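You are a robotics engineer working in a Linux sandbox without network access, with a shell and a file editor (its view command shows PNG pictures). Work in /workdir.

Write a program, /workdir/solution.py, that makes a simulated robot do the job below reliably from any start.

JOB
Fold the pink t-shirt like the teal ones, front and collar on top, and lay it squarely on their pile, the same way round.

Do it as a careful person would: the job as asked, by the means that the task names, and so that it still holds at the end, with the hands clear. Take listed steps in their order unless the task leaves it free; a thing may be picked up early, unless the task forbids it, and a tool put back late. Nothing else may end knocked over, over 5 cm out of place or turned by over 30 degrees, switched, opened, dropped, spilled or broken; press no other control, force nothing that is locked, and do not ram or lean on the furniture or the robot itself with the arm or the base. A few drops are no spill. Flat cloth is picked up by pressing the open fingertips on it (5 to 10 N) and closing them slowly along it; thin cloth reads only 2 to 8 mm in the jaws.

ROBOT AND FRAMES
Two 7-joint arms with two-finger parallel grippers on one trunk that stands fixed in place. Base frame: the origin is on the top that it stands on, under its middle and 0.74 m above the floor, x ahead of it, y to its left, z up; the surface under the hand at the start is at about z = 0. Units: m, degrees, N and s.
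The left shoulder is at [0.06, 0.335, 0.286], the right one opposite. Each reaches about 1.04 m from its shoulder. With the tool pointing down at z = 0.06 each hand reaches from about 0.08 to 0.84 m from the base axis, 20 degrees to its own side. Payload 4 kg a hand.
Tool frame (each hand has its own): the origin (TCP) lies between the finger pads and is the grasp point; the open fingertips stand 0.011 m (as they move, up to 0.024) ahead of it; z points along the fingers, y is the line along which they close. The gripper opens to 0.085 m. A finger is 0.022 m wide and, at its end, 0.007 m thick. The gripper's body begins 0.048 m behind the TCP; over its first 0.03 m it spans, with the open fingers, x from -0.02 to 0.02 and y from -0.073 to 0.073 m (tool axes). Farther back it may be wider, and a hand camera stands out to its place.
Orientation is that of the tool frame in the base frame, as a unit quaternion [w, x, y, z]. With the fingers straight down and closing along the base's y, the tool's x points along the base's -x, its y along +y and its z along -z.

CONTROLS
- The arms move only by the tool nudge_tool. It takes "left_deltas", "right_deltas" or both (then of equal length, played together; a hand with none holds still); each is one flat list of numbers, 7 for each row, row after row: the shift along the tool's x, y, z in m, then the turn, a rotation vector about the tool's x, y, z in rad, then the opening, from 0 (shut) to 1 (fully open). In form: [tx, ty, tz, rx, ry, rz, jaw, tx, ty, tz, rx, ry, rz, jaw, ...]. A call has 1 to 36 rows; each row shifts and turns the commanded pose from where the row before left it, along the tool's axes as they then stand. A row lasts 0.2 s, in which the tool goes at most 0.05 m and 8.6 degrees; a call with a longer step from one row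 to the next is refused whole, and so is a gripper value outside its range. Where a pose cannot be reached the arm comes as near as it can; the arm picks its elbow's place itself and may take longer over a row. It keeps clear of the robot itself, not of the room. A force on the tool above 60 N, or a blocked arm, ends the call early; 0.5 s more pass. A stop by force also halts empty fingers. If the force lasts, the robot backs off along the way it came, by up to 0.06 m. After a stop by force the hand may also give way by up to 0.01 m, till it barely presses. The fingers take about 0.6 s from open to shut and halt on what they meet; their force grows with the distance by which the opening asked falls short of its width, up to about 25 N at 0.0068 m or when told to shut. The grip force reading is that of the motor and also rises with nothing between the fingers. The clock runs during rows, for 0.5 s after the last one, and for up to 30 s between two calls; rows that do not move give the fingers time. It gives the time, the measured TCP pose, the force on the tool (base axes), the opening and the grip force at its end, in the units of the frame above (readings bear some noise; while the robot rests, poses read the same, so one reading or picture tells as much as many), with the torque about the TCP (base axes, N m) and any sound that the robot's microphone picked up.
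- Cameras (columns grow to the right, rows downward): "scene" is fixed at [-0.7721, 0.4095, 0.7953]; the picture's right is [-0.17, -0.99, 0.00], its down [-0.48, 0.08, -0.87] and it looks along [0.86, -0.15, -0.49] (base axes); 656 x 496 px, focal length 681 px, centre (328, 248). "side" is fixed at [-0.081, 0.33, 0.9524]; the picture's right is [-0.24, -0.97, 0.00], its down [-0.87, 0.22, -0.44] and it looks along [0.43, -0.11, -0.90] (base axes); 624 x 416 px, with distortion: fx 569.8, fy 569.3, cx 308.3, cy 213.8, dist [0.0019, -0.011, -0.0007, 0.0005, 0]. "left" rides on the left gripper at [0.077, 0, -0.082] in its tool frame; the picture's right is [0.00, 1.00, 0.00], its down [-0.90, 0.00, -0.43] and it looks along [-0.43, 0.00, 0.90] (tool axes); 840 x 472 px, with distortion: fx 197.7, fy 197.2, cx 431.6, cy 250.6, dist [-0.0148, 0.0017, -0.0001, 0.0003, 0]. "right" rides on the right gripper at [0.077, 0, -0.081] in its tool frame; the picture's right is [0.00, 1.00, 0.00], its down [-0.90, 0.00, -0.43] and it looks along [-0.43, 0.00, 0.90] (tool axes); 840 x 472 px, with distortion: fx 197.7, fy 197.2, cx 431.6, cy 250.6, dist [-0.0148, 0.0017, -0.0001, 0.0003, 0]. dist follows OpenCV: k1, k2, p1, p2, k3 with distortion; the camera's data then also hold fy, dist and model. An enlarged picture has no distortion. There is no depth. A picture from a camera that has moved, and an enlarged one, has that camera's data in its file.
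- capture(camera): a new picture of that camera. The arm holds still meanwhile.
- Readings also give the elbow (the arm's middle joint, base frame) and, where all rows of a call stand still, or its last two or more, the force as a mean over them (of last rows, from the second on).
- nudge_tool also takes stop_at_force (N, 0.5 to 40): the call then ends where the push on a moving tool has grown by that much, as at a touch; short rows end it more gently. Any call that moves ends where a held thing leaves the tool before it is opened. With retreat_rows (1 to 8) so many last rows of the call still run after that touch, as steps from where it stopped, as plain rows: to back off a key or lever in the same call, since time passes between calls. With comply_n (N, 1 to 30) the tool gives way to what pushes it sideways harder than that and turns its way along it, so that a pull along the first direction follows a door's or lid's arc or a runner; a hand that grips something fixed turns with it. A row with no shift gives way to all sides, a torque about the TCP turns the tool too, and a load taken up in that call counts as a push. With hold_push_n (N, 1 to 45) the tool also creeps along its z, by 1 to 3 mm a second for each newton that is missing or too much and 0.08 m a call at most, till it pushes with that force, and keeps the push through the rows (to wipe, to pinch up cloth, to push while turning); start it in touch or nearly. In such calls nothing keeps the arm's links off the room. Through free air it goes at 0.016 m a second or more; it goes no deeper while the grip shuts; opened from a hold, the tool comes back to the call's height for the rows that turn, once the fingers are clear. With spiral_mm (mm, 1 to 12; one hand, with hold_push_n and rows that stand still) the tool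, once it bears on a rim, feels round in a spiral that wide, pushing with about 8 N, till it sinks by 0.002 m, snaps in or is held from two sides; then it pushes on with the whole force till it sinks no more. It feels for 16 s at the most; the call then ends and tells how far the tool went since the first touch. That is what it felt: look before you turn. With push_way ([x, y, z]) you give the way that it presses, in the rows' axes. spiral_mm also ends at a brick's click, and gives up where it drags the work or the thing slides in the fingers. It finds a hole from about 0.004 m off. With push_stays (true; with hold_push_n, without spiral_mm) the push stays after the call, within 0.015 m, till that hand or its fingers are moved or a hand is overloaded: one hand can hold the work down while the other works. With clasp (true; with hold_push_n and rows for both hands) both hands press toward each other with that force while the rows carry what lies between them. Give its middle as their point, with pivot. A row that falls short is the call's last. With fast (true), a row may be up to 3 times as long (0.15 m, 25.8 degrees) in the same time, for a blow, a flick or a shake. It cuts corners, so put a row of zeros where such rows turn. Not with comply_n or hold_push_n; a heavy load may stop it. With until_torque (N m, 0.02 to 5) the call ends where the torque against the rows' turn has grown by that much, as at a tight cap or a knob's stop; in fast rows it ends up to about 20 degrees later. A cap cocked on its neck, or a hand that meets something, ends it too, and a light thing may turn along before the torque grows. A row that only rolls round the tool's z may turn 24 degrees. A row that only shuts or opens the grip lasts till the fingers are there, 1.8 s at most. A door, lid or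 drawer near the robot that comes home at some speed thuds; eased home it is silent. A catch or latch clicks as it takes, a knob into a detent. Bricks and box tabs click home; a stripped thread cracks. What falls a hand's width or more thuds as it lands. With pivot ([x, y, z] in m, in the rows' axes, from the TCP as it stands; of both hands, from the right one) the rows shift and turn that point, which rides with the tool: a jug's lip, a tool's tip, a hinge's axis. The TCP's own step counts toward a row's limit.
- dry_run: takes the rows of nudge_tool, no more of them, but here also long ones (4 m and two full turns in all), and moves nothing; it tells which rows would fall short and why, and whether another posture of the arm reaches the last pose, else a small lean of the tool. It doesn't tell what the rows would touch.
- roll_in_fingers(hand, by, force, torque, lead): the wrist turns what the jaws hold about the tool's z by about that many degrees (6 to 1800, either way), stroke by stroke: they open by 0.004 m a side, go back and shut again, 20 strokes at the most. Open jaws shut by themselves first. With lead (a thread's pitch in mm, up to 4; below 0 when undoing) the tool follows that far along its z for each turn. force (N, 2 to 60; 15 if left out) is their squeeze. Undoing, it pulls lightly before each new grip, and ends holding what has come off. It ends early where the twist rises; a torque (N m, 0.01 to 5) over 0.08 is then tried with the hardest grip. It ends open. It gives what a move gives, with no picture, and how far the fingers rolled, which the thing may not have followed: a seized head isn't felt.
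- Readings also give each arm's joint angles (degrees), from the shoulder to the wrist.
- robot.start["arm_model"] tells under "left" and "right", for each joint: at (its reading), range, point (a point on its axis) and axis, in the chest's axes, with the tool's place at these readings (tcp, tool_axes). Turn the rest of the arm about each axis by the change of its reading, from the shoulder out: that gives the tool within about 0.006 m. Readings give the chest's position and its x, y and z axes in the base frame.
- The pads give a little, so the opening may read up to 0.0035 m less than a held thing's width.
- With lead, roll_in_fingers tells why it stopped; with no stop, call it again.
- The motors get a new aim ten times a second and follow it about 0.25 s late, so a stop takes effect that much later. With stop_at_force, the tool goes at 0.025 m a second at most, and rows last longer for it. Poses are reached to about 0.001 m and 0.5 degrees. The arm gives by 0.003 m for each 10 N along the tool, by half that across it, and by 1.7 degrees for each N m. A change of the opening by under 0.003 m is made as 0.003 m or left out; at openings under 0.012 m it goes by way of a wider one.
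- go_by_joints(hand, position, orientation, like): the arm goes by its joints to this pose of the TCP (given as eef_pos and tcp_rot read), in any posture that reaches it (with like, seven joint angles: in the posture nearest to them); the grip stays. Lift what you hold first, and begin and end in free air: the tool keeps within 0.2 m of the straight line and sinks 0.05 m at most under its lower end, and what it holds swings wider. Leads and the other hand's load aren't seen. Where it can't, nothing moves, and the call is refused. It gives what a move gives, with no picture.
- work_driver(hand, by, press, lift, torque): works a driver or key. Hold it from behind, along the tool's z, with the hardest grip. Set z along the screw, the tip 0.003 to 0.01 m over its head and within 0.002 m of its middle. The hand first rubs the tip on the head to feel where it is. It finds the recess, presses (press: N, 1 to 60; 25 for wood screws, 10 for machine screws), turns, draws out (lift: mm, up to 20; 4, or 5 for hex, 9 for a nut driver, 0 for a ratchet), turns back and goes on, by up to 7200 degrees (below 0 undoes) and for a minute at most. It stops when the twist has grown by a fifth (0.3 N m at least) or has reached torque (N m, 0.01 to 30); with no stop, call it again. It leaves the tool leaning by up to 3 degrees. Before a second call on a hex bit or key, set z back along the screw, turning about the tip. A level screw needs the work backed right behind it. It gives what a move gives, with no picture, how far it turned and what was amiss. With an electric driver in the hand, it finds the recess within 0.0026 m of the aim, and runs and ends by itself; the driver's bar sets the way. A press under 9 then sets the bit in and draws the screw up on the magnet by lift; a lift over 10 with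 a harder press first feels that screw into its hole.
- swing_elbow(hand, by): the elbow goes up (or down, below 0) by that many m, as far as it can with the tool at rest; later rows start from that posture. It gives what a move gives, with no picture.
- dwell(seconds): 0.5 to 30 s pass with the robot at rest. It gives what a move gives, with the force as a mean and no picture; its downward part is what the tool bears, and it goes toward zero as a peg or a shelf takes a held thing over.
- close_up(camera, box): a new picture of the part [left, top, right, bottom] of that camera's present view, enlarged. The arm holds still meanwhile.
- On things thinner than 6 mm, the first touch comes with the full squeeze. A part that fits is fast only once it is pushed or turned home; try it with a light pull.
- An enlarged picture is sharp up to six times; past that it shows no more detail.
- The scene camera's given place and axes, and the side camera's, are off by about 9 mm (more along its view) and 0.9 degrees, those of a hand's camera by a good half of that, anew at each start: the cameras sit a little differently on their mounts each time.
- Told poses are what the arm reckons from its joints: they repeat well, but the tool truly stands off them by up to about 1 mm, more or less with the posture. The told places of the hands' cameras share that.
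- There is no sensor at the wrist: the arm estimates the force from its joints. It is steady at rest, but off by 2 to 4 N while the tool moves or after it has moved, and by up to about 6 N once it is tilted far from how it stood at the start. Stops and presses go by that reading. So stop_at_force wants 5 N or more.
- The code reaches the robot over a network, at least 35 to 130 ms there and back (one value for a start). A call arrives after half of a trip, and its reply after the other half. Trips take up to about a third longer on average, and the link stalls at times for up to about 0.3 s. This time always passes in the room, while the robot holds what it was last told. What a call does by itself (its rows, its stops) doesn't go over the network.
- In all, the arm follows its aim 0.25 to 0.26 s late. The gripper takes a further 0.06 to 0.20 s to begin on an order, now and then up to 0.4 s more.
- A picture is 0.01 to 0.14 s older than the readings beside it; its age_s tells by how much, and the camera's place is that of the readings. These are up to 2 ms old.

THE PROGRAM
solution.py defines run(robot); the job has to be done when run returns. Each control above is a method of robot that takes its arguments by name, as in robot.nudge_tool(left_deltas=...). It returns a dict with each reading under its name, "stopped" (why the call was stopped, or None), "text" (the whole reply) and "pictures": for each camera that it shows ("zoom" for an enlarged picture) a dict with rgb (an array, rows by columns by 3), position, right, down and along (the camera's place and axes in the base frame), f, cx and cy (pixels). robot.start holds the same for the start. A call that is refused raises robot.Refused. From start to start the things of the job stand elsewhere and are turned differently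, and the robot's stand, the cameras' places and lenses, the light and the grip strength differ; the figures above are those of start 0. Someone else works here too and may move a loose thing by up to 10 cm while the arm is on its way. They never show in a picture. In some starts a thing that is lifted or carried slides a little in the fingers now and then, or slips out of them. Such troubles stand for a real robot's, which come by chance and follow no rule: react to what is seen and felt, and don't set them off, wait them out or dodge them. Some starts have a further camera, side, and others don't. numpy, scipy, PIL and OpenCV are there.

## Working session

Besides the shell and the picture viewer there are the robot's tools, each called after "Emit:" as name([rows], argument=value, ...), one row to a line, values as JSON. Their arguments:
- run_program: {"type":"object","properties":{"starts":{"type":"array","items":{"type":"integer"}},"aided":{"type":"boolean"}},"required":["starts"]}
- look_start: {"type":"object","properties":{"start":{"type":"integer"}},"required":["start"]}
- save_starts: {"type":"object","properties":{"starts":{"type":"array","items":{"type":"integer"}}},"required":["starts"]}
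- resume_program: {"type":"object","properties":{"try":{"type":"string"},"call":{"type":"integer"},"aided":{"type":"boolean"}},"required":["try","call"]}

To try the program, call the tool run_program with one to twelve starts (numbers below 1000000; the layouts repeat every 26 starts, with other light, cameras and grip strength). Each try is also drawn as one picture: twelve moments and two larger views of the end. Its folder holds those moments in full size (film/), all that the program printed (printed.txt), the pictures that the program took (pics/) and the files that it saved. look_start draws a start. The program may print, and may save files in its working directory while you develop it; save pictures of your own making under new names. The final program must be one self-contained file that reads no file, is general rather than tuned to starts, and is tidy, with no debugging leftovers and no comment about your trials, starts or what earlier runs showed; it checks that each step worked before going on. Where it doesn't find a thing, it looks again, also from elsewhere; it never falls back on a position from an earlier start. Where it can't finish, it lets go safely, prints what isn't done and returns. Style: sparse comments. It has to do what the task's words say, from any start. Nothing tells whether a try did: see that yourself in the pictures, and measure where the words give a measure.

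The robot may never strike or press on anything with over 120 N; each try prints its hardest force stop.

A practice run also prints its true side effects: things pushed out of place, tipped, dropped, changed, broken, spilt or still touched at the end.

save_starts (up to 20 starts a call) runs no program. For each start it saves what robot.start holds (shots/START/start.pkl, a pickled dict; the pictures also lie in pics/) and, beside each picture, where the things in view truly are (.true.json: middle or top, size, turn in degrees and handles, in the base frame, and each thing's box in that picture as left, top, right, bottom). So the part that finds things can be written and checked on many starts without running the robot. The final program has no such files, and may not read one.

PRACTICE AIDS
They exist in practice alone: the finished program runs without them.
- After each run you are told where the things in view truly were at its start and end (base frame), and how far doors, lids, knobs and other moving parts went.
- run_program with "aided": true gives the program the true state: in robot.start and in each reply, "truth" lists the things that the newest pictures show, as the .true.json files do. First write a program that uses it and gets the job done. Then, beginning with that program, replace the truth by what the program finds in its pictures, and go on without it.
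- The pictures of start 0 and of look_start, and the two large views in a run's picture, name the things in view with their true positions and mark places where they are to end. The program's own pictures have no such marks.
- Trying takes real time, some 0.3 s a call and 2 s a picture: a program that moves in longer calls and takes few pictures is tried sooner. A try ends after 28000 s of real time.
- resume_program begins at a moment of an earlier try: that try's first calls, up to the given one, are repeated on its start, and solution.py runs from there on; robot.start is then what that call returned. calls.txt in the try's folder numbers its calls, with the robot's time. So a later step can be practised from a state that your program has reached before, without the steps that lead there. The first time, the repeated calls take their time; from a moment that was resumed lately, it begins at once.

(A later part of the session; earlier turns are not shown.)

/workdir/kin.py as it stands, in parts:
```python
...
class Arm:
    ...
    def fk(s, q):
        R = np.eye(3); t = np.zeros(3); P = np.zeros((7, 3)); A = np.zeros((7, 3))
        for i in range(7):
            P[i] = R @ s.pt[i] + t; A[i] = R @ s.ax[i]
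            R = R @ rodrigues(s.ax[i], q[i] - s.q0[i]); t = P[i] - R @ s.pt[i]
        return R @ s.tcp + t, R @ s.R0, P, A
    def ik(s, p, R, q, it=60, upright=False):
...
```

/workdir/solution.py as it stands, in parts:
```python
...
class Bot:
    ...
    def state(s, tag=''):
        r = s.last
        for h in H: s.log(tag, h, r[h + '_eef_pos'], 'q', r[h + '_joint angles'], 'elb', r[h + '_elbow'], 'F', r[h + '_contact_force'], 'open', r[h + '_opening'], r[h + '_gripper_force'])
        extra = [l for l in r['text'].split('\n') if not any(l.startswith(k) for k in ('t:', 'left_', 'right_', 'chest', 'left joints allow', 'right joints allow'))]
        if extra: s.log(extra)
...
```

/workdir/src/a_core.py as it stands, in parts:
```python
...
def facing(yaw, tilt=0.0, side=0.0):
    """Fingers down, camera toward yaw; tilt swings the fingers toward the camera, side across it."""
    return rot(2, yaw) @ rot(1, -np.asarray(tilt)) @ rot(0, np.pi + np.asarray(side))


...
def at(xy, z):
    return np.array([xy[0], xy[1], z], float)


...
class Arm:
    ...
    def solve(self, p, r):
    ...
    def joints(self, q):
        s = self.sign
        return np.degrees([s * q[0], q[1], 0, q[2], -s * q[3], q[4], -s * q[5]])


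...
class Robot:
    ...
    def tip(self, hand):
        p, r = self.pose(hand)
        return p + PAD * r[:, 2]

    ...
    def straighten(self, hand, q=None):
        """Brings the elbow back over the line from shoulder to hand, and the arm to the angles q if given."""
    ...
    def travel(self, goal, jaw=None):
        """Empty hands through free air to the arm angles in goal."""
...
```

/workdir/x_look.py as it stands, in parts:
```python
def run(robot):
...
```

```bash
cd /workdir; ls; cat src/a_core.py; echo ------; cat x_look.py
```

```text
base.py
kin.py
layouts.py
p1.py
p2.py
p3.py
pics
runs
shots
solution.py
src
start0
tmp
x_look.py
"""Fold the pink t-shirt like the teal ones and lay it on their pile."""
import itertools

import cv2
import numpy as np
from scipy import ndimage, optimize
from scipy.spatial.transform import Rotation

HANDS = ('left', 'right')
UP = np.array([0.0, 0.0, 1.0])
JAW = 0.085
PAD = 0.022  # from the TCP to the ends of the shut fingers


def rot(axis, angle):
    angle = np.asarray(angle, float)
    i, j = (axis + 1) % 3, (axis + 2) % 3
    m = np.zeros(angle.shape + (3, 3))
    m[..., axis, axis] = 1
    m[..., i, i] = m[..., j, j] = np.cos(angle)
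    m[..., j, i] = np.sin(angle)
    m[..., i, j] = -np.sin(angle)
    return m


def facing(yaw, tilt=0.0, side=0.0):
    """Fingers down, camera toward yaw; tilt swings the fingers toward the camera, side across it."""
    return rot(2, yaw) @ rot(1, -np.asarray(tilt)) @ rot(0, np.pi + np.asarray(side))


def rotvec(m):
    return Rotation.from_matrix(m).as_rotvec()


def turned(v):
    return Rotation.from_rotvec(v).as_matrix()


def wrap(a):
    return (a + np.pi) % (2 * np.pi) - np.pi


def unit(v):
    return v / (np.linalg.norm(v, axis=-1, keepdims=True) + 1e-12)


def heading(v):
    return np.arctan2(v[..., 1], v[..., 0])


def along(a):
    return np.stack([np.cos(a), np.sin(a)], -1)


def perp(v):
    return np.stack([-v[..., 1], v[..., 0]], -1)


def dist(a, b):
    return np.linalg.norm(np.subtract(a, b), axis=-1)


def at(xy, z):
    return np.array([xy[0], xy[1], z], float)


def over(x, limit):
    return np.maximum(x - limit, 0)


# ---------------------------------------------------------------- arms

TOOL_BALLS = np.array([[0, 0, -0.22, 0.048], [0, 0, -0.15, 0.046], [0.045, 0, -0.165, 0.042], [0, 0.024, -0.072, 0.037],
                       [0, -0.024, -0.072, 0.037], [0.077, 0, -0.092, 0.024], [0, 0, -0.012, 0.026]])
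RADII = np.r_[[0.058] * 3, [0.052] * 3, TOOL_BALLS[:, 3]]
POST = np.array([[0.01, 0, 0.05, 0.065]] + [[-0.06, 0, z, 0.03] for z in np.arange(0.1, 1.0, 0.05)])


class Arm:
    """The arm with its elbow up: angles are swing, shoulder, elbow, forearm roll, wrist, hand roll."""

    def __init__(self, model, chest):
        pts = np.array(model['point']) + chest
        self.shoulder = at(pts[0], pts[1, 2])
        self.upper, self.fore = dist(pts[3], pts[1]), dist(pts[5], pts[3])
        self.hand = dist(np.array(model['tcp']) + chest, pts[5])
        self.sign = np.sign(model['axis'][0][2])
        self.limit = np.radians(model['range'])[[0, 1, 3, 4, 5, 6], 1]
        self.column = np.array([[*self.shoulder[:2], z, 0.052] for z in np.arange(0.03, 0.3, 0.05)])

    def solve(self, p, r):
        w = p - self.hand * r[..., 2] - self.shoulder
        reach = np.linalg.norm(w, axis=-1)
        bend = np.arccos(np.clip((reach ** 2 - self.upper ** 2 - self.fore ** 2) / (2 * self.upper * self.fore), -1, 1))
        lean = (np.arctan2(np.hypot(w[..., 0], w[..., 1]), w[..., 2])
                - np.arctan2(self.fore * np.sin(bend), self.upper + self.fore * np.cos(bend)))
        swing = heading(w)
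        m = rot(1, -lean - bend) @ rot(2, -swing) @ r * [-1, -1, 1]
        roll = wrap(2 * np.arctan2(m[..., 1, 2], m[..., 0, 2])) / 2
        m = rot(2, -roll) @ m
        wrist = np.arctan2(m[..., 0, 2], m[..., 2, 2])
        return np.stack([swing, lean, bend, roll, wrist, np.arctan2(m[..., 1, 0], m[..., 1, 1])], -1)

    def links(self, q):
        upper = rot(2, q[..., 0]) @ rot(1, q[..., 1])
        fore = upper @ rot(1, q[..., 2])
        r = fore @ rot(2, q[..., 3]) @ rot(1, q[..., 4]) @ rot(2, q[..., 5]) * [-1, -1, 1]
        elbow = self.shoulder + self.upper * upper[..., 2]
        wrist = elbow + self.fore * fore[..., 2]
        return wrist + self.hand * r[..., 2], r, elbow, wrist

    def balls(self, q, elbow=None):
        p, r, usual, wrist = self.links(q)
        elbow = usual if elbow is None else elbow
        arm = [a + (b - a) * k / 3 for a, b in ((self.shoulder, elbow), (elbow, wrist)) for k in (1, 2, 3)]
        return np.concatenate([np.stack(arm, -2), p[..., None, :] + TOOL_BALLS[:, :3] @ np.swapaxes(r, -1, -2)], -2)

    def strain(self, q):
        """Above 1 near the joints' ends and the singular postures."""
        d = np.degrees(np.abs(q))
        room = np.degrees(self.limit) - d
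        return ((over(14, room[..., [0, 5]]) / 5) ** 2).sum(-1) + (over(7, room[..., 2]) / 2.5) ** 2 \
            + (over(10, room[..., 4]) / 4) ** 2 + (over(32, d[..., 2]) / 8) ** 2 + (over(d[..., 3], 35) / 25) ** 2 \
            + (over(d[..., 5], 110) / 120) ** 2

    def joints(self, q):
        s = self.sign
        return np.degrees([s * q[0], q[1], 0, q[2], -s * q[3], q[4], -s * q[5]])


def gap(a, ra, b, rb):
    d = (a * a).sum(-1)[..., :, None] + (b * b).sum(-1)[..., None, :] - 2 * a @ np.swapaxes(b, -1, -2)
    return (np.sqrt(np.maximum(d, 0)) - ra[:, None] - rb).min((-1, -2))


def crowding(clearance):
    return (over(0.03, clearance) / 0.014) ** 2


class Way:
    """A place for the fingertips. The jaws close along `jaws` (any way if None), give or take `slack` degrees;
    `level` keeps both tips at one height."""

    def __init__(self, p, jaws=None, slack=0, level=False, speed=0.04):
        self.p, self.jaws, self.slack, self.level, self.speed = np.array(p, float), jaws, slack, level, speed


class Planner:
    def __init__(self, start):
        self.arm = {h: Arm(start['arm_model'][h], np.array(start['chest position'])) for h in HANDS}
        self.fixed = np.vstack([POST] + [a.column for a in self.arm.values()])
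        self.walls = []

    def hindrance(self, hand, q):
        arm = self.arm[hand]
        b = arm.balls(q)
        cost = arm.strain(q) + crowding(gap(b[..., 3:, :], RADII[3:], self.fixed[:, :3], self.fixed[:, 3]) + 0.005)
        cost = cost + crowding((b[..., :-1, 2] - RADII[:-1]).min(-1) + 0.005)
        for normal, offset in self.walls:
            cost = cost + crowding((offset - b[..., :2] @ normal - RADII).min(-1) - 0.01)
        return cost, b

    def choices(self, hand, way, most=70):
        if way.jaws is None:
            yaws, twist = np.radians(np.arange(0, 360, 30)), np.zeros(12)
        else:
            offs = np.radians(np.arange(-(way.slack // 15), way.slack // 15 + 1) * 15)
            twist = np.r_[offs, offs + np.pi]
            yaws = way.jaws + np.pi / 2 + twist
        tilts = np.radians([0, -10, 10, -20, 20, -30, 30, -40, 40])
        sides = np.radians([0] if way.level else [0, -15, 15, -30, 30])
        k, tilt, side = (g.ravel() for g in np.meshgrid(np.arange(len(yaws)), tilts, sides))
        r = facing(yaws[k], tilt, side)
        p = way.p - PAD * r[..., 2] + np.outer(0.011 * np.abs(np.sin(tilt)) * way.level, UP)
        q = self.arm[hand].solve(p, r)
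        cost, balls = self.hindrance(hand, q)
        hard = cost.copy()
        cost = cost + (tilt / 0.6) ** 2 * (1.0 if way.level else 0.25) + (side / 0.6) ** 2 * 0.4
        cost = cost + 0.3 * (wrap(2 * twist[k]) / 2) ** 2 / np.radians(max(way.slack, 15)) ** 2
        rank = np.zeros(len(k))
        for i in range(len(yaws)):
            rank[k == i] = cost[k == i].argsort().argsort()
        keep = np.lexsort((cost, rank + 100 * (hard > 12)))[:most]
        return dict(p=p[keep], r=r[keep], q=q[keep], cost=cost[keep], hard=hard[keep], balls=balls[keep], twist=twist[k][keep],
                    bound=way.jaws is not None)

    def plan(self, tracks, now=None):
        """Best tool orientations along both hands' tracks: total cost, worst hindrance, poses by hand."""
        count = len(tracks['left'])
        steps = [[self.choices(h, tracks[h][k]) for h in HANDS] for k in range(count)]
        total, back, pairs = None, [], []
        for k, (a, b) in enumerate(steps):
            pair = crowding(gap(a['balls'][:, None], RADII, b['balls'][None], RADII))
            pairs.append(pair)
            here = pair + a['cost'][:, None] + b['cost']
            if k == 0:
                if now:
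                    first = [self.change(now[h], c) for h, c in zip(HANDS, steps[0])]
                    here = here + first[0].T + first[1]
                total = here
                continue
            ta, tb = (self.change(u, v) for u, v in zip(steps[k - 1], steps[k]))
            part = total[:, None, :] + ta[:, :, None]
            ia, part = part.argmin(0), part.min(0)
            part = part[:, :, None] + tb[None]
            back.append((ia, part.argmin(1)))
            total = part.min(1) + here
        i, j = np.unravel_index(total.argmin(), total.shape)
        picks = [(i, j)]
        for ia, ib in back[::-1]:
            j = ib[i, j]
            i = ia[i, j]
            picks.insert(0, (i, j))
        worst = max(pair[i, j] + max(a['hard'][i], b['hard'][j]) for pair, (a, b), (i, j) in zip(pairs, steps, picks))
        poses = {h: [dict({key: s[n][key][ij[n]] for key in ('p', 'r', 'q', 'twist')}, speed=w.speed, bound=s[n]['bound'])
                     for s, ij, w in zip(steps, picks, tracks[h])] for n, h in enumerate(HANDS)}
        return total.min(), worst, poses

    @staticmethod
    def change(u, v):
        dq = np.atleast_2d(u['q'])[:, None] - v['q']
        dq[..., 5] += dq[..., 3] * np.cos(v['q'][:, 4])
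        cost = (dq ** 2) @ [0.5, 0.5, 0.5, 0.5, 1.0, 0.4] + 100.0 * (np.abs(dq[..., 5]) > 2.6) + 100.0 * (np.abs(dq[..., 3]) > 1.7)
        ru = u['r'].reshape(-1, 3, 3)
        cost = cost + 2.0 * ((ru[:, None, :, 2] - v['r'][:, :, 2]) ** 2).sum(-1)
        if u['bound'] and v['bound']:
            cost = cost + 5.0 * wrap(np.atleast_1d(u['twist'])[:, None] - v['twist']) ** 2
        return cost


class Robot:
    def __init__(self, robot):
        self.link, self.state = robot, robot.start
        self.planner = Planner(robot.start)
        self.arm = self.planner.arm
        self.jaw = {h: min(1.0, robot.start[h + '_opening'] / JAW) for h in HANDS}

    def pose(self, hand):
        w, x, y, z = self.state[hand + '_tcp_rot']
        return np.array(self.state[hand + '_eef_pos']), Rotation.from_quat([x, y, z, w]).as_matrix()

    def tip(self, hand):
        p, r = self.pose(hand)
        return p + PAD * r[:, 2]

    def posture(self, hand):
        return self.arm[hand].solve(*self.pose(hand))

    def holds(self, hand):
        return self.jaw[hand] == 0 and self.state[hand + '_opening'] > 0.0009

    def play(self, rows, **options):
        """rows: for each hand a list of (position, rotation, opening). Returns why it stopped, if it did."""
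        for first in range(0, len(next(iter(rows.values()))), 36):
            args = {}
            for hand, path in rows.items():
                p, r = self.pose(hand)
                flat = []
                for p1, r1, jaw in path[first:first + 36]:
                    longest = 0.14 if options.get('fast') else 0.0495
                    shift, turn = r.T @ (p1 - p), rotvec(r.T @ r1)
                    shift *= min(1, longest / (np.linalg.norm(shift) + 1e-12))
                    turn *= min(1, 3 * longest / (np.linalg.norm(turn) + 1e-12))
                    flat += [*shift, *turn, min(max(jaw, 0), 1)]
                    p, r = p + r @ shift, r @ turned(turn)
                args[hand + '_deltas'] = [float(v) for v in flat]
                self.jaw[hand] = flat[-1]
            self.state = self.link.nudge_tool(**args, **options)
            if self.state['stopped']:
                return self.state['stopped']
        return None

    def follow(self, poses, jaw=None, **options):
        """Straight lines through the planned poses, both hands in step."""
        rows = {h: [] for h in poses}
        last = {h: self.pose(h) for h in poses}
        for k in range(len(next(iter(poses.values())))):
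            turn = {h: rotvec(last[h][1].T @ poses[h][k]['r']) for h in poses}
            n = int(np.ceil(max(max(dist(poses[h][k]['p'], last[h][0]) / poses[h][k]['speed'],
                                    np.linalg.norm(turn[h]) / 0.145, 0.5) for h in poses)))
            for h in poses:
                (p, r), goal = last[h], poses[h][k]
                opening = (jaw or {}).get(h, self.jaw[h])
                rows[h] += [(p + (goal['p'] - p) * i / n, r @ turned(turn[h] * i / n), opening) for i in range(1, n + 1)]
                last[h] = goal['p'], goal['r']
        return self.play(rows, **options)

    def shift(self, moves, speed=0.04, jaw=None, **options):
        return self.follow({h: [dict(p=self.pose(h)[0] + d, r=self.pose(h)[1], speed=speed)] for h, d in moves.items()}, jaw, **options)

    def straighten(self, hand, q=None):
        """Brings the elbow back over the line from shoulder to hand, and the arm to the angles q if given."""
        arm = self.arm[hand]
        p, r = self.pose(hand) if q is None else arm.links(q)[:2]
        like = arm.joints(self.posture(hand) if q is None else q)
        if np.abs(like - self.state[hand + '_joint angles']).max() < 12:
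            return True
        x, y, z, w = Rotation.from_matrix(r).as_quat()
        try:
            self.state = self.link.go_by_joints(hand=hand, position=p.tolist(), orientation=[float(v) for v in (w, x, y, z)],
                                                like=like.tolist())
        except self.link.Refused:
            return False
        return not self.state['stopped']

    def travel(self, goal, jaw=None):
        """Empty hands through free air to the arm angles in goal."""
        for _ in range(3):
            start = {h: self.posture(h) for h in HANDS}
            end = {h: goal.get(h, start[h]) for h in HANDS}
            s = np.linspace(0, 1, 241)
            timings = [(s, s), (s ** 0.5, s ** 2), (s ** 2, s ** 0.5), (np.minimum(2 * s, 1), over(2 * s, 1)),
                       (over(2 * s, 1), np.minimum(2 * s, 1))]
            best = None
            for n, (timing, rise) in enumerate(itertools.product(timings, ((0, 0), (1, 1), (1, 0), (0, 1)))):
                q, balls, cost = {}, [], 0
                for h, t, up in zip(HANDS, timing, rise):
                    q[h] = start[h] + np.outer(t, end[h] - start[h])
                    q[h] = q[h] + np.outer(np.sin(np.pi * t) * up * (h in goal), [0, -0.25, 0, 0, 0.25, 0])
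                    c, b = self.planner.hindrance(h, q[h][::8])
                    floor = min(b[0, -1, 2], b[-1, -1, 2], 0.13) - 0.005
                    cost = cost + c + (over(floor, b[:, -1, 2]) / 0.01) ** 2
                    balls.append(b)
                cost = (cost + crowding(gap(balls[0], RADII, balls[1], RADII))).max() + 0.02 * n
                if best is None or cost < best[0]:
                    best = cost, q
            path = {h: self.arm[h].links(best[1][h])[:2] for h in HANDS}
            effort = np.max([np.maximum(dist(p[1:], p[:-1]) / 0.044, np.linalg.norm(
                rotvec(np.swapaxes(r[:-1], 1, 2) @ r[1:]), axis=1) / 0.13) for p, r in path.values()], 0)
            effort = np.r_[0, np.cumsum(effort)]
            marks = np.searchsorted(effort, np.linspace(0, effort[-1], int(effort[-1]) + 2)[1:]).clip(0, 240)
            marks[-1] = 240
            self.play({h: [(path[h][0][i], path[h][1][i], (jaw or {}).get(h, self.jaw[h])) for i in marks] for h in HANDS})
            for h in HANDS:
                self.straighten(h)
            if all(dist(self.pose(h)[0], path[h][0][-1]) < 0.006
                   and np.linalg.norm(rotvec(self.pose(h)[1].T @ path[h][1][-1])) < 0.05 for h in HANDS):
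                return True
        return False
------

def run(robot):
    import pickle
    b = Robot(robot); out = []
    goal = {h: b.arm[h].solve(at((0.33, y), 0.42), facing(-2.5 * y, -0.2)) for h, y in zip(HANDS, (0.16, -0.16))}
    order = sorted(HANDS, key=lambda h: abs(b.tip(h)[1]))
    for h in order: print(h, b.straighten(h, goal[h]), b.state['t'], b.state[h + '_joint angles'], b.arm[h].joints(goal[h]).round())
    def snap():
        for h in HANDS: out.append((h, robot.capture(camera=h)['pictures'][h], {k: v for k, v in b.state.items() if k != 'pictures'}))
    snap()
    for x, y, z, yaw, tilt in ((0.35, 0.17, 0.36, 0.4, 0.15), (0.33, 0.2, 0.3, -1.3, -0.1)):
        ok = b.travel({h: b.arm[h].solve(at((x, s * y), z), facing(s * yaw, tilt)) for h, s in zip(HANDS, (1, -1))}); snap()
        print(ok, b.state['t'], b.state['stopped'])
    pickle.dump((out, {k: v for k, v in robot.start.items() if k != 'pictures'}), open('looks.pkl', 'wb'))
```

```bash
cd /workdir; cat kin.py; echo -----; cat tmp/top.py; echo -----; cat tmp/grid.py; echo ----; cat layouts.py | head -50; ls runs
```

```text
def rodrigues(a, t):
    K = np.array([[0, -a[2], a[1]], [a[2], 0, -a[0]], [-a[1], a[0], 0]])
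    return np.eye(3) + np.sin(t) * K + (1 - np.cos(t)) * K @ K

class Arm:
    def __init__(s, m, chest):
        s.q0 = np.radians(m['at']); s.lim = np.radians(m['range'])
        s.pt = np.array(m['point']) + chest
        s.ax = np.array(m['axis']); s.ax /= np.linalg.norm(s.ax, axis=1)[:, None]
        s.tcp = np.array(m['tcp']) + chest
        s.R0 = Rot.from_matrix(np.array(m['tool_axes']).T).as_matrix()
    def fk(s, q):
        R = np.eye(3); t = np.zeros(3); P = np.zeros((7, 3)); A = np.zeros((7, 3))
        for i in range(7):
            P[i] = R @ s.pt[i] + t; A[i] = R @ s.ax[i]
            R = R @ rodrigues(s.ax[i], q[i] - s.q0[i]); t = P[i] - R @ s.pt[i]
        return R @ s.tcp + t, R @ s.R0, P, A
    def ik(s, p, R, q, it=60, upright=False):
        q = np.array(q, float); R = R.as_matrix()
        for _ in range(it):
            x, Q, P, A = s.fk(q)
            e = np.r_[p - x, Rot.from_matrix(R @ Q.T).as_rotvec()]
            J = np.vstack([np.cross(A, x - P).T, A.T])
            if upright:
                J = np.vstack([J, np.eye(7)[2]]); e = np.r_[e, -q[2]]
            if np.abs(e).max() < 2e-4: break
            d = J.T @ np.linalg.solve(J @ J.T + 1e-4 * np.eye(len(e)), e)
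            q += d * min(1, 0.3 / np.abs(d).max())
        return q, np.abs(e).max()
-----
import pickle,json,glob,numpy as np,cv2
from PIL import Image
def proj(p,P):
    d=P-np.array(p['position']); z=d@np.array(p['along']); x=d@np.array(p['right'])/z; y=d@np.array(p['down'])/z
    ok=z>0.02
    if 'dist' in p:
        k1,k2,p1,p2,k3=p['dist']; r=x*x+y*y; s=1+k1*r+k2*r*r+k3*r**3
        ok&=r<7
        x,y=x*s+2*p1*x*y+p2*(r+2*x*x), y*s+p1*(r+2*y*y)+2*p2*x*y
    u=p['f']*x+p['cx']; v=p.get('fy',p['f'])*y+p['cy']
    h,w=p['rgb'].shape[:2]
    ok&=(u>=0)&(u<w-1)&(v>=0)&(v<h-1)
    return u,v,ok
res=0.004
xs=np.arange(0.85,-0.35,-res); ys=np.arange(0.8,-0.8,-res)
X,Y=np.meshgrid(xs,ys,indexing='ij'); P=np.stack([X,Y,0*X],-1)
ims=[]
for s in range(26):
    d=pickle.load(open(f'shots/{s}/start.pkl','rb'))
    best=np.zeros(X.shape+(3,),np.uint8); 
    for c in ['scene','side','left','right']:
        if c not in d['pictures']: continue
        p=d['pictures'][c]; u,v,ok=proj(p,P)
        im=cv2.remap(p['rgb'],u.astype('f4'),v.astype('f4'),cv2.INTER_LINEAR)
        if c in('left','right'): ok&=(im.max(-1)>60)|(best.max(-1)==0)
        best[ok]=im[ok]
    for g in np.arange(-0.6,0.81,0.2):
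        r=int((0.85-g)/res); c=int((0.8-g)/res)
        col=(255,0,0) if abs(g)<1e-6 else (0,0,255)
        cv2.line(best,(0,r),(999,r),col,1); cv2.line(best,(c,0),(c,999),col,1)
    cv2.putText(best,str(s),(5,25),0,0.9,(255,255,0),2)
    ims.append(best)
while len(ims)<30: ims.append(ims[0]*0)
Image.fromarray(np.vstack([np.hstack(ims[i*5:i*5+5]) for i in range(6)])).save('tmp/top.jpg',quality=90)
-----
import sys,cv2,numpy as np
out,cols,w=sys.argv[1],int(sys.argv[2]),int(sys.argv[3]); ims=[]
for f in sys.argv[4:]:
    im=cv2.imread(f); im=cv2.resize(im,(w,int(im.shape[0]*w/im.shape[1])),interpolation=cv2.INTER_AREA)
    cv2.putText(im,f.replace('runs/','').replace('pics/','').replace('start','').replace('.png',''),(4,16),0,0.5,(0,255,255),1); ims.append(im)
h=max(i.shape[0] for i in ims); ims=[np.pad(i,((0,h-i.shape[0]),(0,0),(0,0))) for i in ims]
while len(ims)%cols: ims.append(ims[0]*0)
cv2.imwrite(out,np.vstack([np.hstack(ims[i:i+cols]) for i in range(0,len(ims),cols)]))
----
LAY = {0: [0.183, 0.16], 1: [0.205, -0.03], 2: [0.282, -0.033], 3: [0.222, -0.273], 4: [0.297, -0.022], 5: [0.259, -0.121], 6: [0.249, -0.205], 7: [0.21, -0.01], 8: [0.205, -0.194], 9: [0.317, -0.293], 10: [0.281, -0.281], 11: [0.177, 0.015], 12: [0.177, 0.084], 13: [0.274, -0.031], 14: [0.226, -0.008], 15: [0.294, -0.267], 16: [0.248, -0.128], 17: [0.277, -0.004], 18: [0.24, 0.249], 19: [0.23, -0.076], 20: [0.238, 0.168], 21: [0.24, -0.059], 22: [0.25, -0.195], 23: [0.237, -0.001], 24: [0.269, -0.014], 25: [0.187, 0.154]}
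def layout(b):
    c = np.array(b.pink()['centre'][:2])
    return min(LAY, key=lambda k: np.linalg.norm(c - LAY[k]))
003_start2
004_start13
004_start2
004_start4
005_start1
005_start13
005_start14
005_start17
005_start19
005_start2
005_start21
005_start23
005_start24
005_start4
005_start5
005_start7
```

```bash
cd /workdir; mkdir -p mock; cat > mock/mockbot.py <<'EOF'
"""Kinematic stand-in for the robot: checks arguments and follows with DLS IK."""
import pickle, sys, numpy as np
from scipy.spatial.transform import Rotation as Rot
exec(open('/workdir/kin.py').read().replace('class Arm', 'class KArm'))
HANDS = ('left', 'right')
class Refused(Exception): pass
class Mock:
    Refused = Refused
    def __init__(s, n):
        s.start = pickle.load(open(f'/workdir/shots/{n}/start.pkl', 'rb'))
        s.arm = {h: KArm(s.start['arm_model'][h], np.array(s.start['chest position'])) for h in HANDS}
        s.q = {h: np.radians(s.start[h + '_joint angles']) for h in HANDS}
        s.open = {h: 0.085 for h in HANDS}; s.t = 0; s.calls = []
    def reading(s, stopped=None):
        d = dict(t=s.t, stopped=stopped, text='', pictures={})
        for h in HANDS:
            p, R, P, A = s.arm[h].fk(s.q[h]); x, y, z, w = Rot.from_matrix(R).as_quat()
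            d.update({h + '_eef_pos': p.tolist(), h + '_tcp_rot': [w, x, y, z], h + '_contact_force': [0, 0, 0.], h + '_opening': s.open[h],
                      h + '_gripper_force': 0., h + '_joint angles': np.degrees(s.q[h]).round(1).tolist(), h + '_elbow': P[3].tolist(), h + '_wrist_torque': [0, 0, 0.]})
        return d
    def moved(s, jaws, opts): return None
    def nudge_tool(s, left_deltas=None, right_deltas=None, **o):
        rows = {h: np.array(d, float).reshape(-1, 7) for h, d in zip(HANDS, (left_deltas, right_deltas)) if d is not None}
        assert len({len(r) for r in rows.values()}) == 1
        k = 3 if o.get('fast') else 1
        for r in rows.values():
            if not 1 <= len(r) <= 36 or not np.isfinite(r).all(): raise Refused('rows')
            if np.linalg.norm(r[:, :3], axis=1).max() > 0.05 * k or np.degrees(np.linalg.norm(r[:, 3:6], axis=1).max()) > 8.6 * k: raise Refused('step')
            if r[:, 6].min() < 0 or r[:, 6].max() > 1: raise Refused('jaw')
        cmd = {h: s.arm[h].fk(s.q[h])[:2] for h in rows}
        stop = None
        for i in range(len(next(iter(rows.values())))):
            for h, r in rows.items():
                p, R = cmd[h]; p, R = p + R @ r[i, :3], R @ Rot.from_rotvec(r[i, 3:6]).as_matrix(); cmd[h] = p, R
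                q, e = s.arm[h].ik(p, Rot.from_matrix(R), s.q[h])
                lim = s.arm[h].lim
                if e > 2e-3 or (q < lim[:, 0]).any() or (q > lim[:, 1]).any(): print('MOCK: short', h, round(e, 4), np.degrees(q).round())
                s.q[h] = q
            s.t += 0.2
            stop = s.moved({h: r[i, 6] for h, r in rows.items()}, o)
            for h, r in rows.items():
                if not hasattr(s, 'cloth'): s.open[h] = r[i, 6] * 0.085
            if stop: break
        s.t += 0.6; s.calls.append(('nudge', i + 1))
        return s.reading(stop)
    def go_by_joints(s, hand, position, orientation, like=None):
        w, x, y, z = orientation
        q, e = s.arm[hand].ik(np.array(position), Rot.from_quat([x, y, z, w]), np.radians(like))
        if e > 2e-3: raise Refused('ik')
        s.t += 1 + np.abs(q - s.q[hand]).max() * 2.5; s.q[hand] = q; s.calls.append(('joints', hand))
        return s.reading()
    def dwell(s, seconds): s.t += seconds; return s.reading()
    def capture(s, camera):
        d = s.reading(); d['pictures'] = {camera: s.start['pictures'][camera]}; return d
EOF
cat src/a_core.py x_look.py > solution.py; cat > mock/try.py <<'EOF'
import sys,os; sys.path[:0]=['/workdir','/workdir/mock']; os.chdir('/workdir/tmp')
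import solution, mockbot, time
for n in map(int,sys.argv[1:]):
    m=mockbot.Mock(n); t=time.time(); solution.run(m); print(n,m.calls,round(time.time()-t,1))
EOF
python mock/try.py 0 2 3 11
```

```text
right True 7.196850727296567 [30.6, 9.0, 0.1, 77.0, -1.6, 105.3, -7.8] [ 31.   9.   0.  77.  -2. 105.  -8.]
left True 14.059590971967449 [30.6, 9.1, 0.1, 76.9, -1.6, 105.3, -7.8] [ 31.   9.   0.  77.  -2. 105.  -8.]
True 16.059590971967445 None
True 19.459590971967437 None
0 [('joints', 'right'), ('joints', 'left'), ('nudge', 7), ('nudge', 14)] 0.0
left True 7.655735590409829 [30.6, 9.0, 0.1, 76.9, -1.6, 105.4, -7.8] [ 31.   9.   0.  77.  -2. 105.  -8.]
right True 14.731974990550857 [30.6, 9.0, 0.1, 76.9, -1.6, 105.4, -7.9] [ 31.   9.   0.  77.  -2. 105.  -8.]
True 16.731974990550853 None
True 20.131974990550844 None
2 [('joints', 'left'), ('joints', 'right'), ('nudge', 7), ('nudge', 14)] 0.0
left True 7.291606649279147 [30.5, 9.1, 0.1, 77.0, -1.6, 105.3, -7.8] [ 31.   9.   0.  77.  -2. 105.  -8.]
right True 14.08730870943943 [30.6, 9.1, 0.1, 76.9, -1.6, 105.4, -7.9] [ 31.   9.   0.  77.  -2. 105.  -8.]
True 16.087308709439426 None
True 19.487308709439418 None
3 [('joints', 'left'), ('joints', 'right'), ('nudge', 7), ('nudge', 14)] 0.0
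left True 7.645971031755705 [30.5, 9.0, 0.1, 77.0, -1.6, 105.4, -7.8] [ 31.   9.   0.  77.  -2. 105.  -8.]
right True 15.24717422102246 [30.6, 9.1, 0.1, 76.9, -1.6, 105.4, -7.9] [ 31.   9.   0.  77.  -2. 105.  -8.]
True 17.24717422102246 None
True 20.64717422102245 None
11 [('joints', 'left'), ('joints', 'right'), ('nudge', 7), ('nudge', 14)] 0.0
```

```bash
cd /workdir; cat > x_look.py <<'EOF'

def run(robot):
    import pickle
    b = Robot(robot); out = []
    goal = {h: b.arm[h].solve(at((0.33, y), 0.42), facing(-2.5 * y, -0.2)) for h, y in zip(HANDS, (0.16, -0.16))}
    order = sorted(HANDS, key=lambda h: abs(b.tip(h)[1]))
    log = []
    for h in order: log.append((h, b.straighten(h, goal[h]), b.state['t'], np.abs(b.state[h + '_joint angles'] - b.arm[h].joints(goal[h])).max().round()))
    def snap():
        for h in HANDS: out.append((h, robot.capture(camera=h)['pictures'][h], {k: v for k, v in b.state.items() if k != 'pictures'}))
    snap()
    for h in HANDS: out.append((h + 'z', robot.close_up(camera=h, box=[160, 0, 680, 292])['pictures']['zoom'], {k: v for k, v in b.state.items() if k != 'pictures'}))
    for x, y, z, yaw, tilt in ((0.35, 0.17, 0.36, 0.4, 0.15), (0.33, 0.2, 0.3, -1.3, -0.1)):
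        ok = b.travel({h: b.arm[h].solve(at((x, s * y), z), facing(s * yaw, tilt)) for h, s in zip(HANDS, (1, -1))}); snap()
        log.append((ok, b.state['t'], b.state['stopped']))
    print(*[x for l in log for x in l])
    pickle.dump((out, {k: v for k, v in robot.start.items() if k != 'pictures'}), open('looks.pkl', 'wb'))
EOF
cat src/a_core.py x_look.py > solution.py
```

```text
(no output)
```

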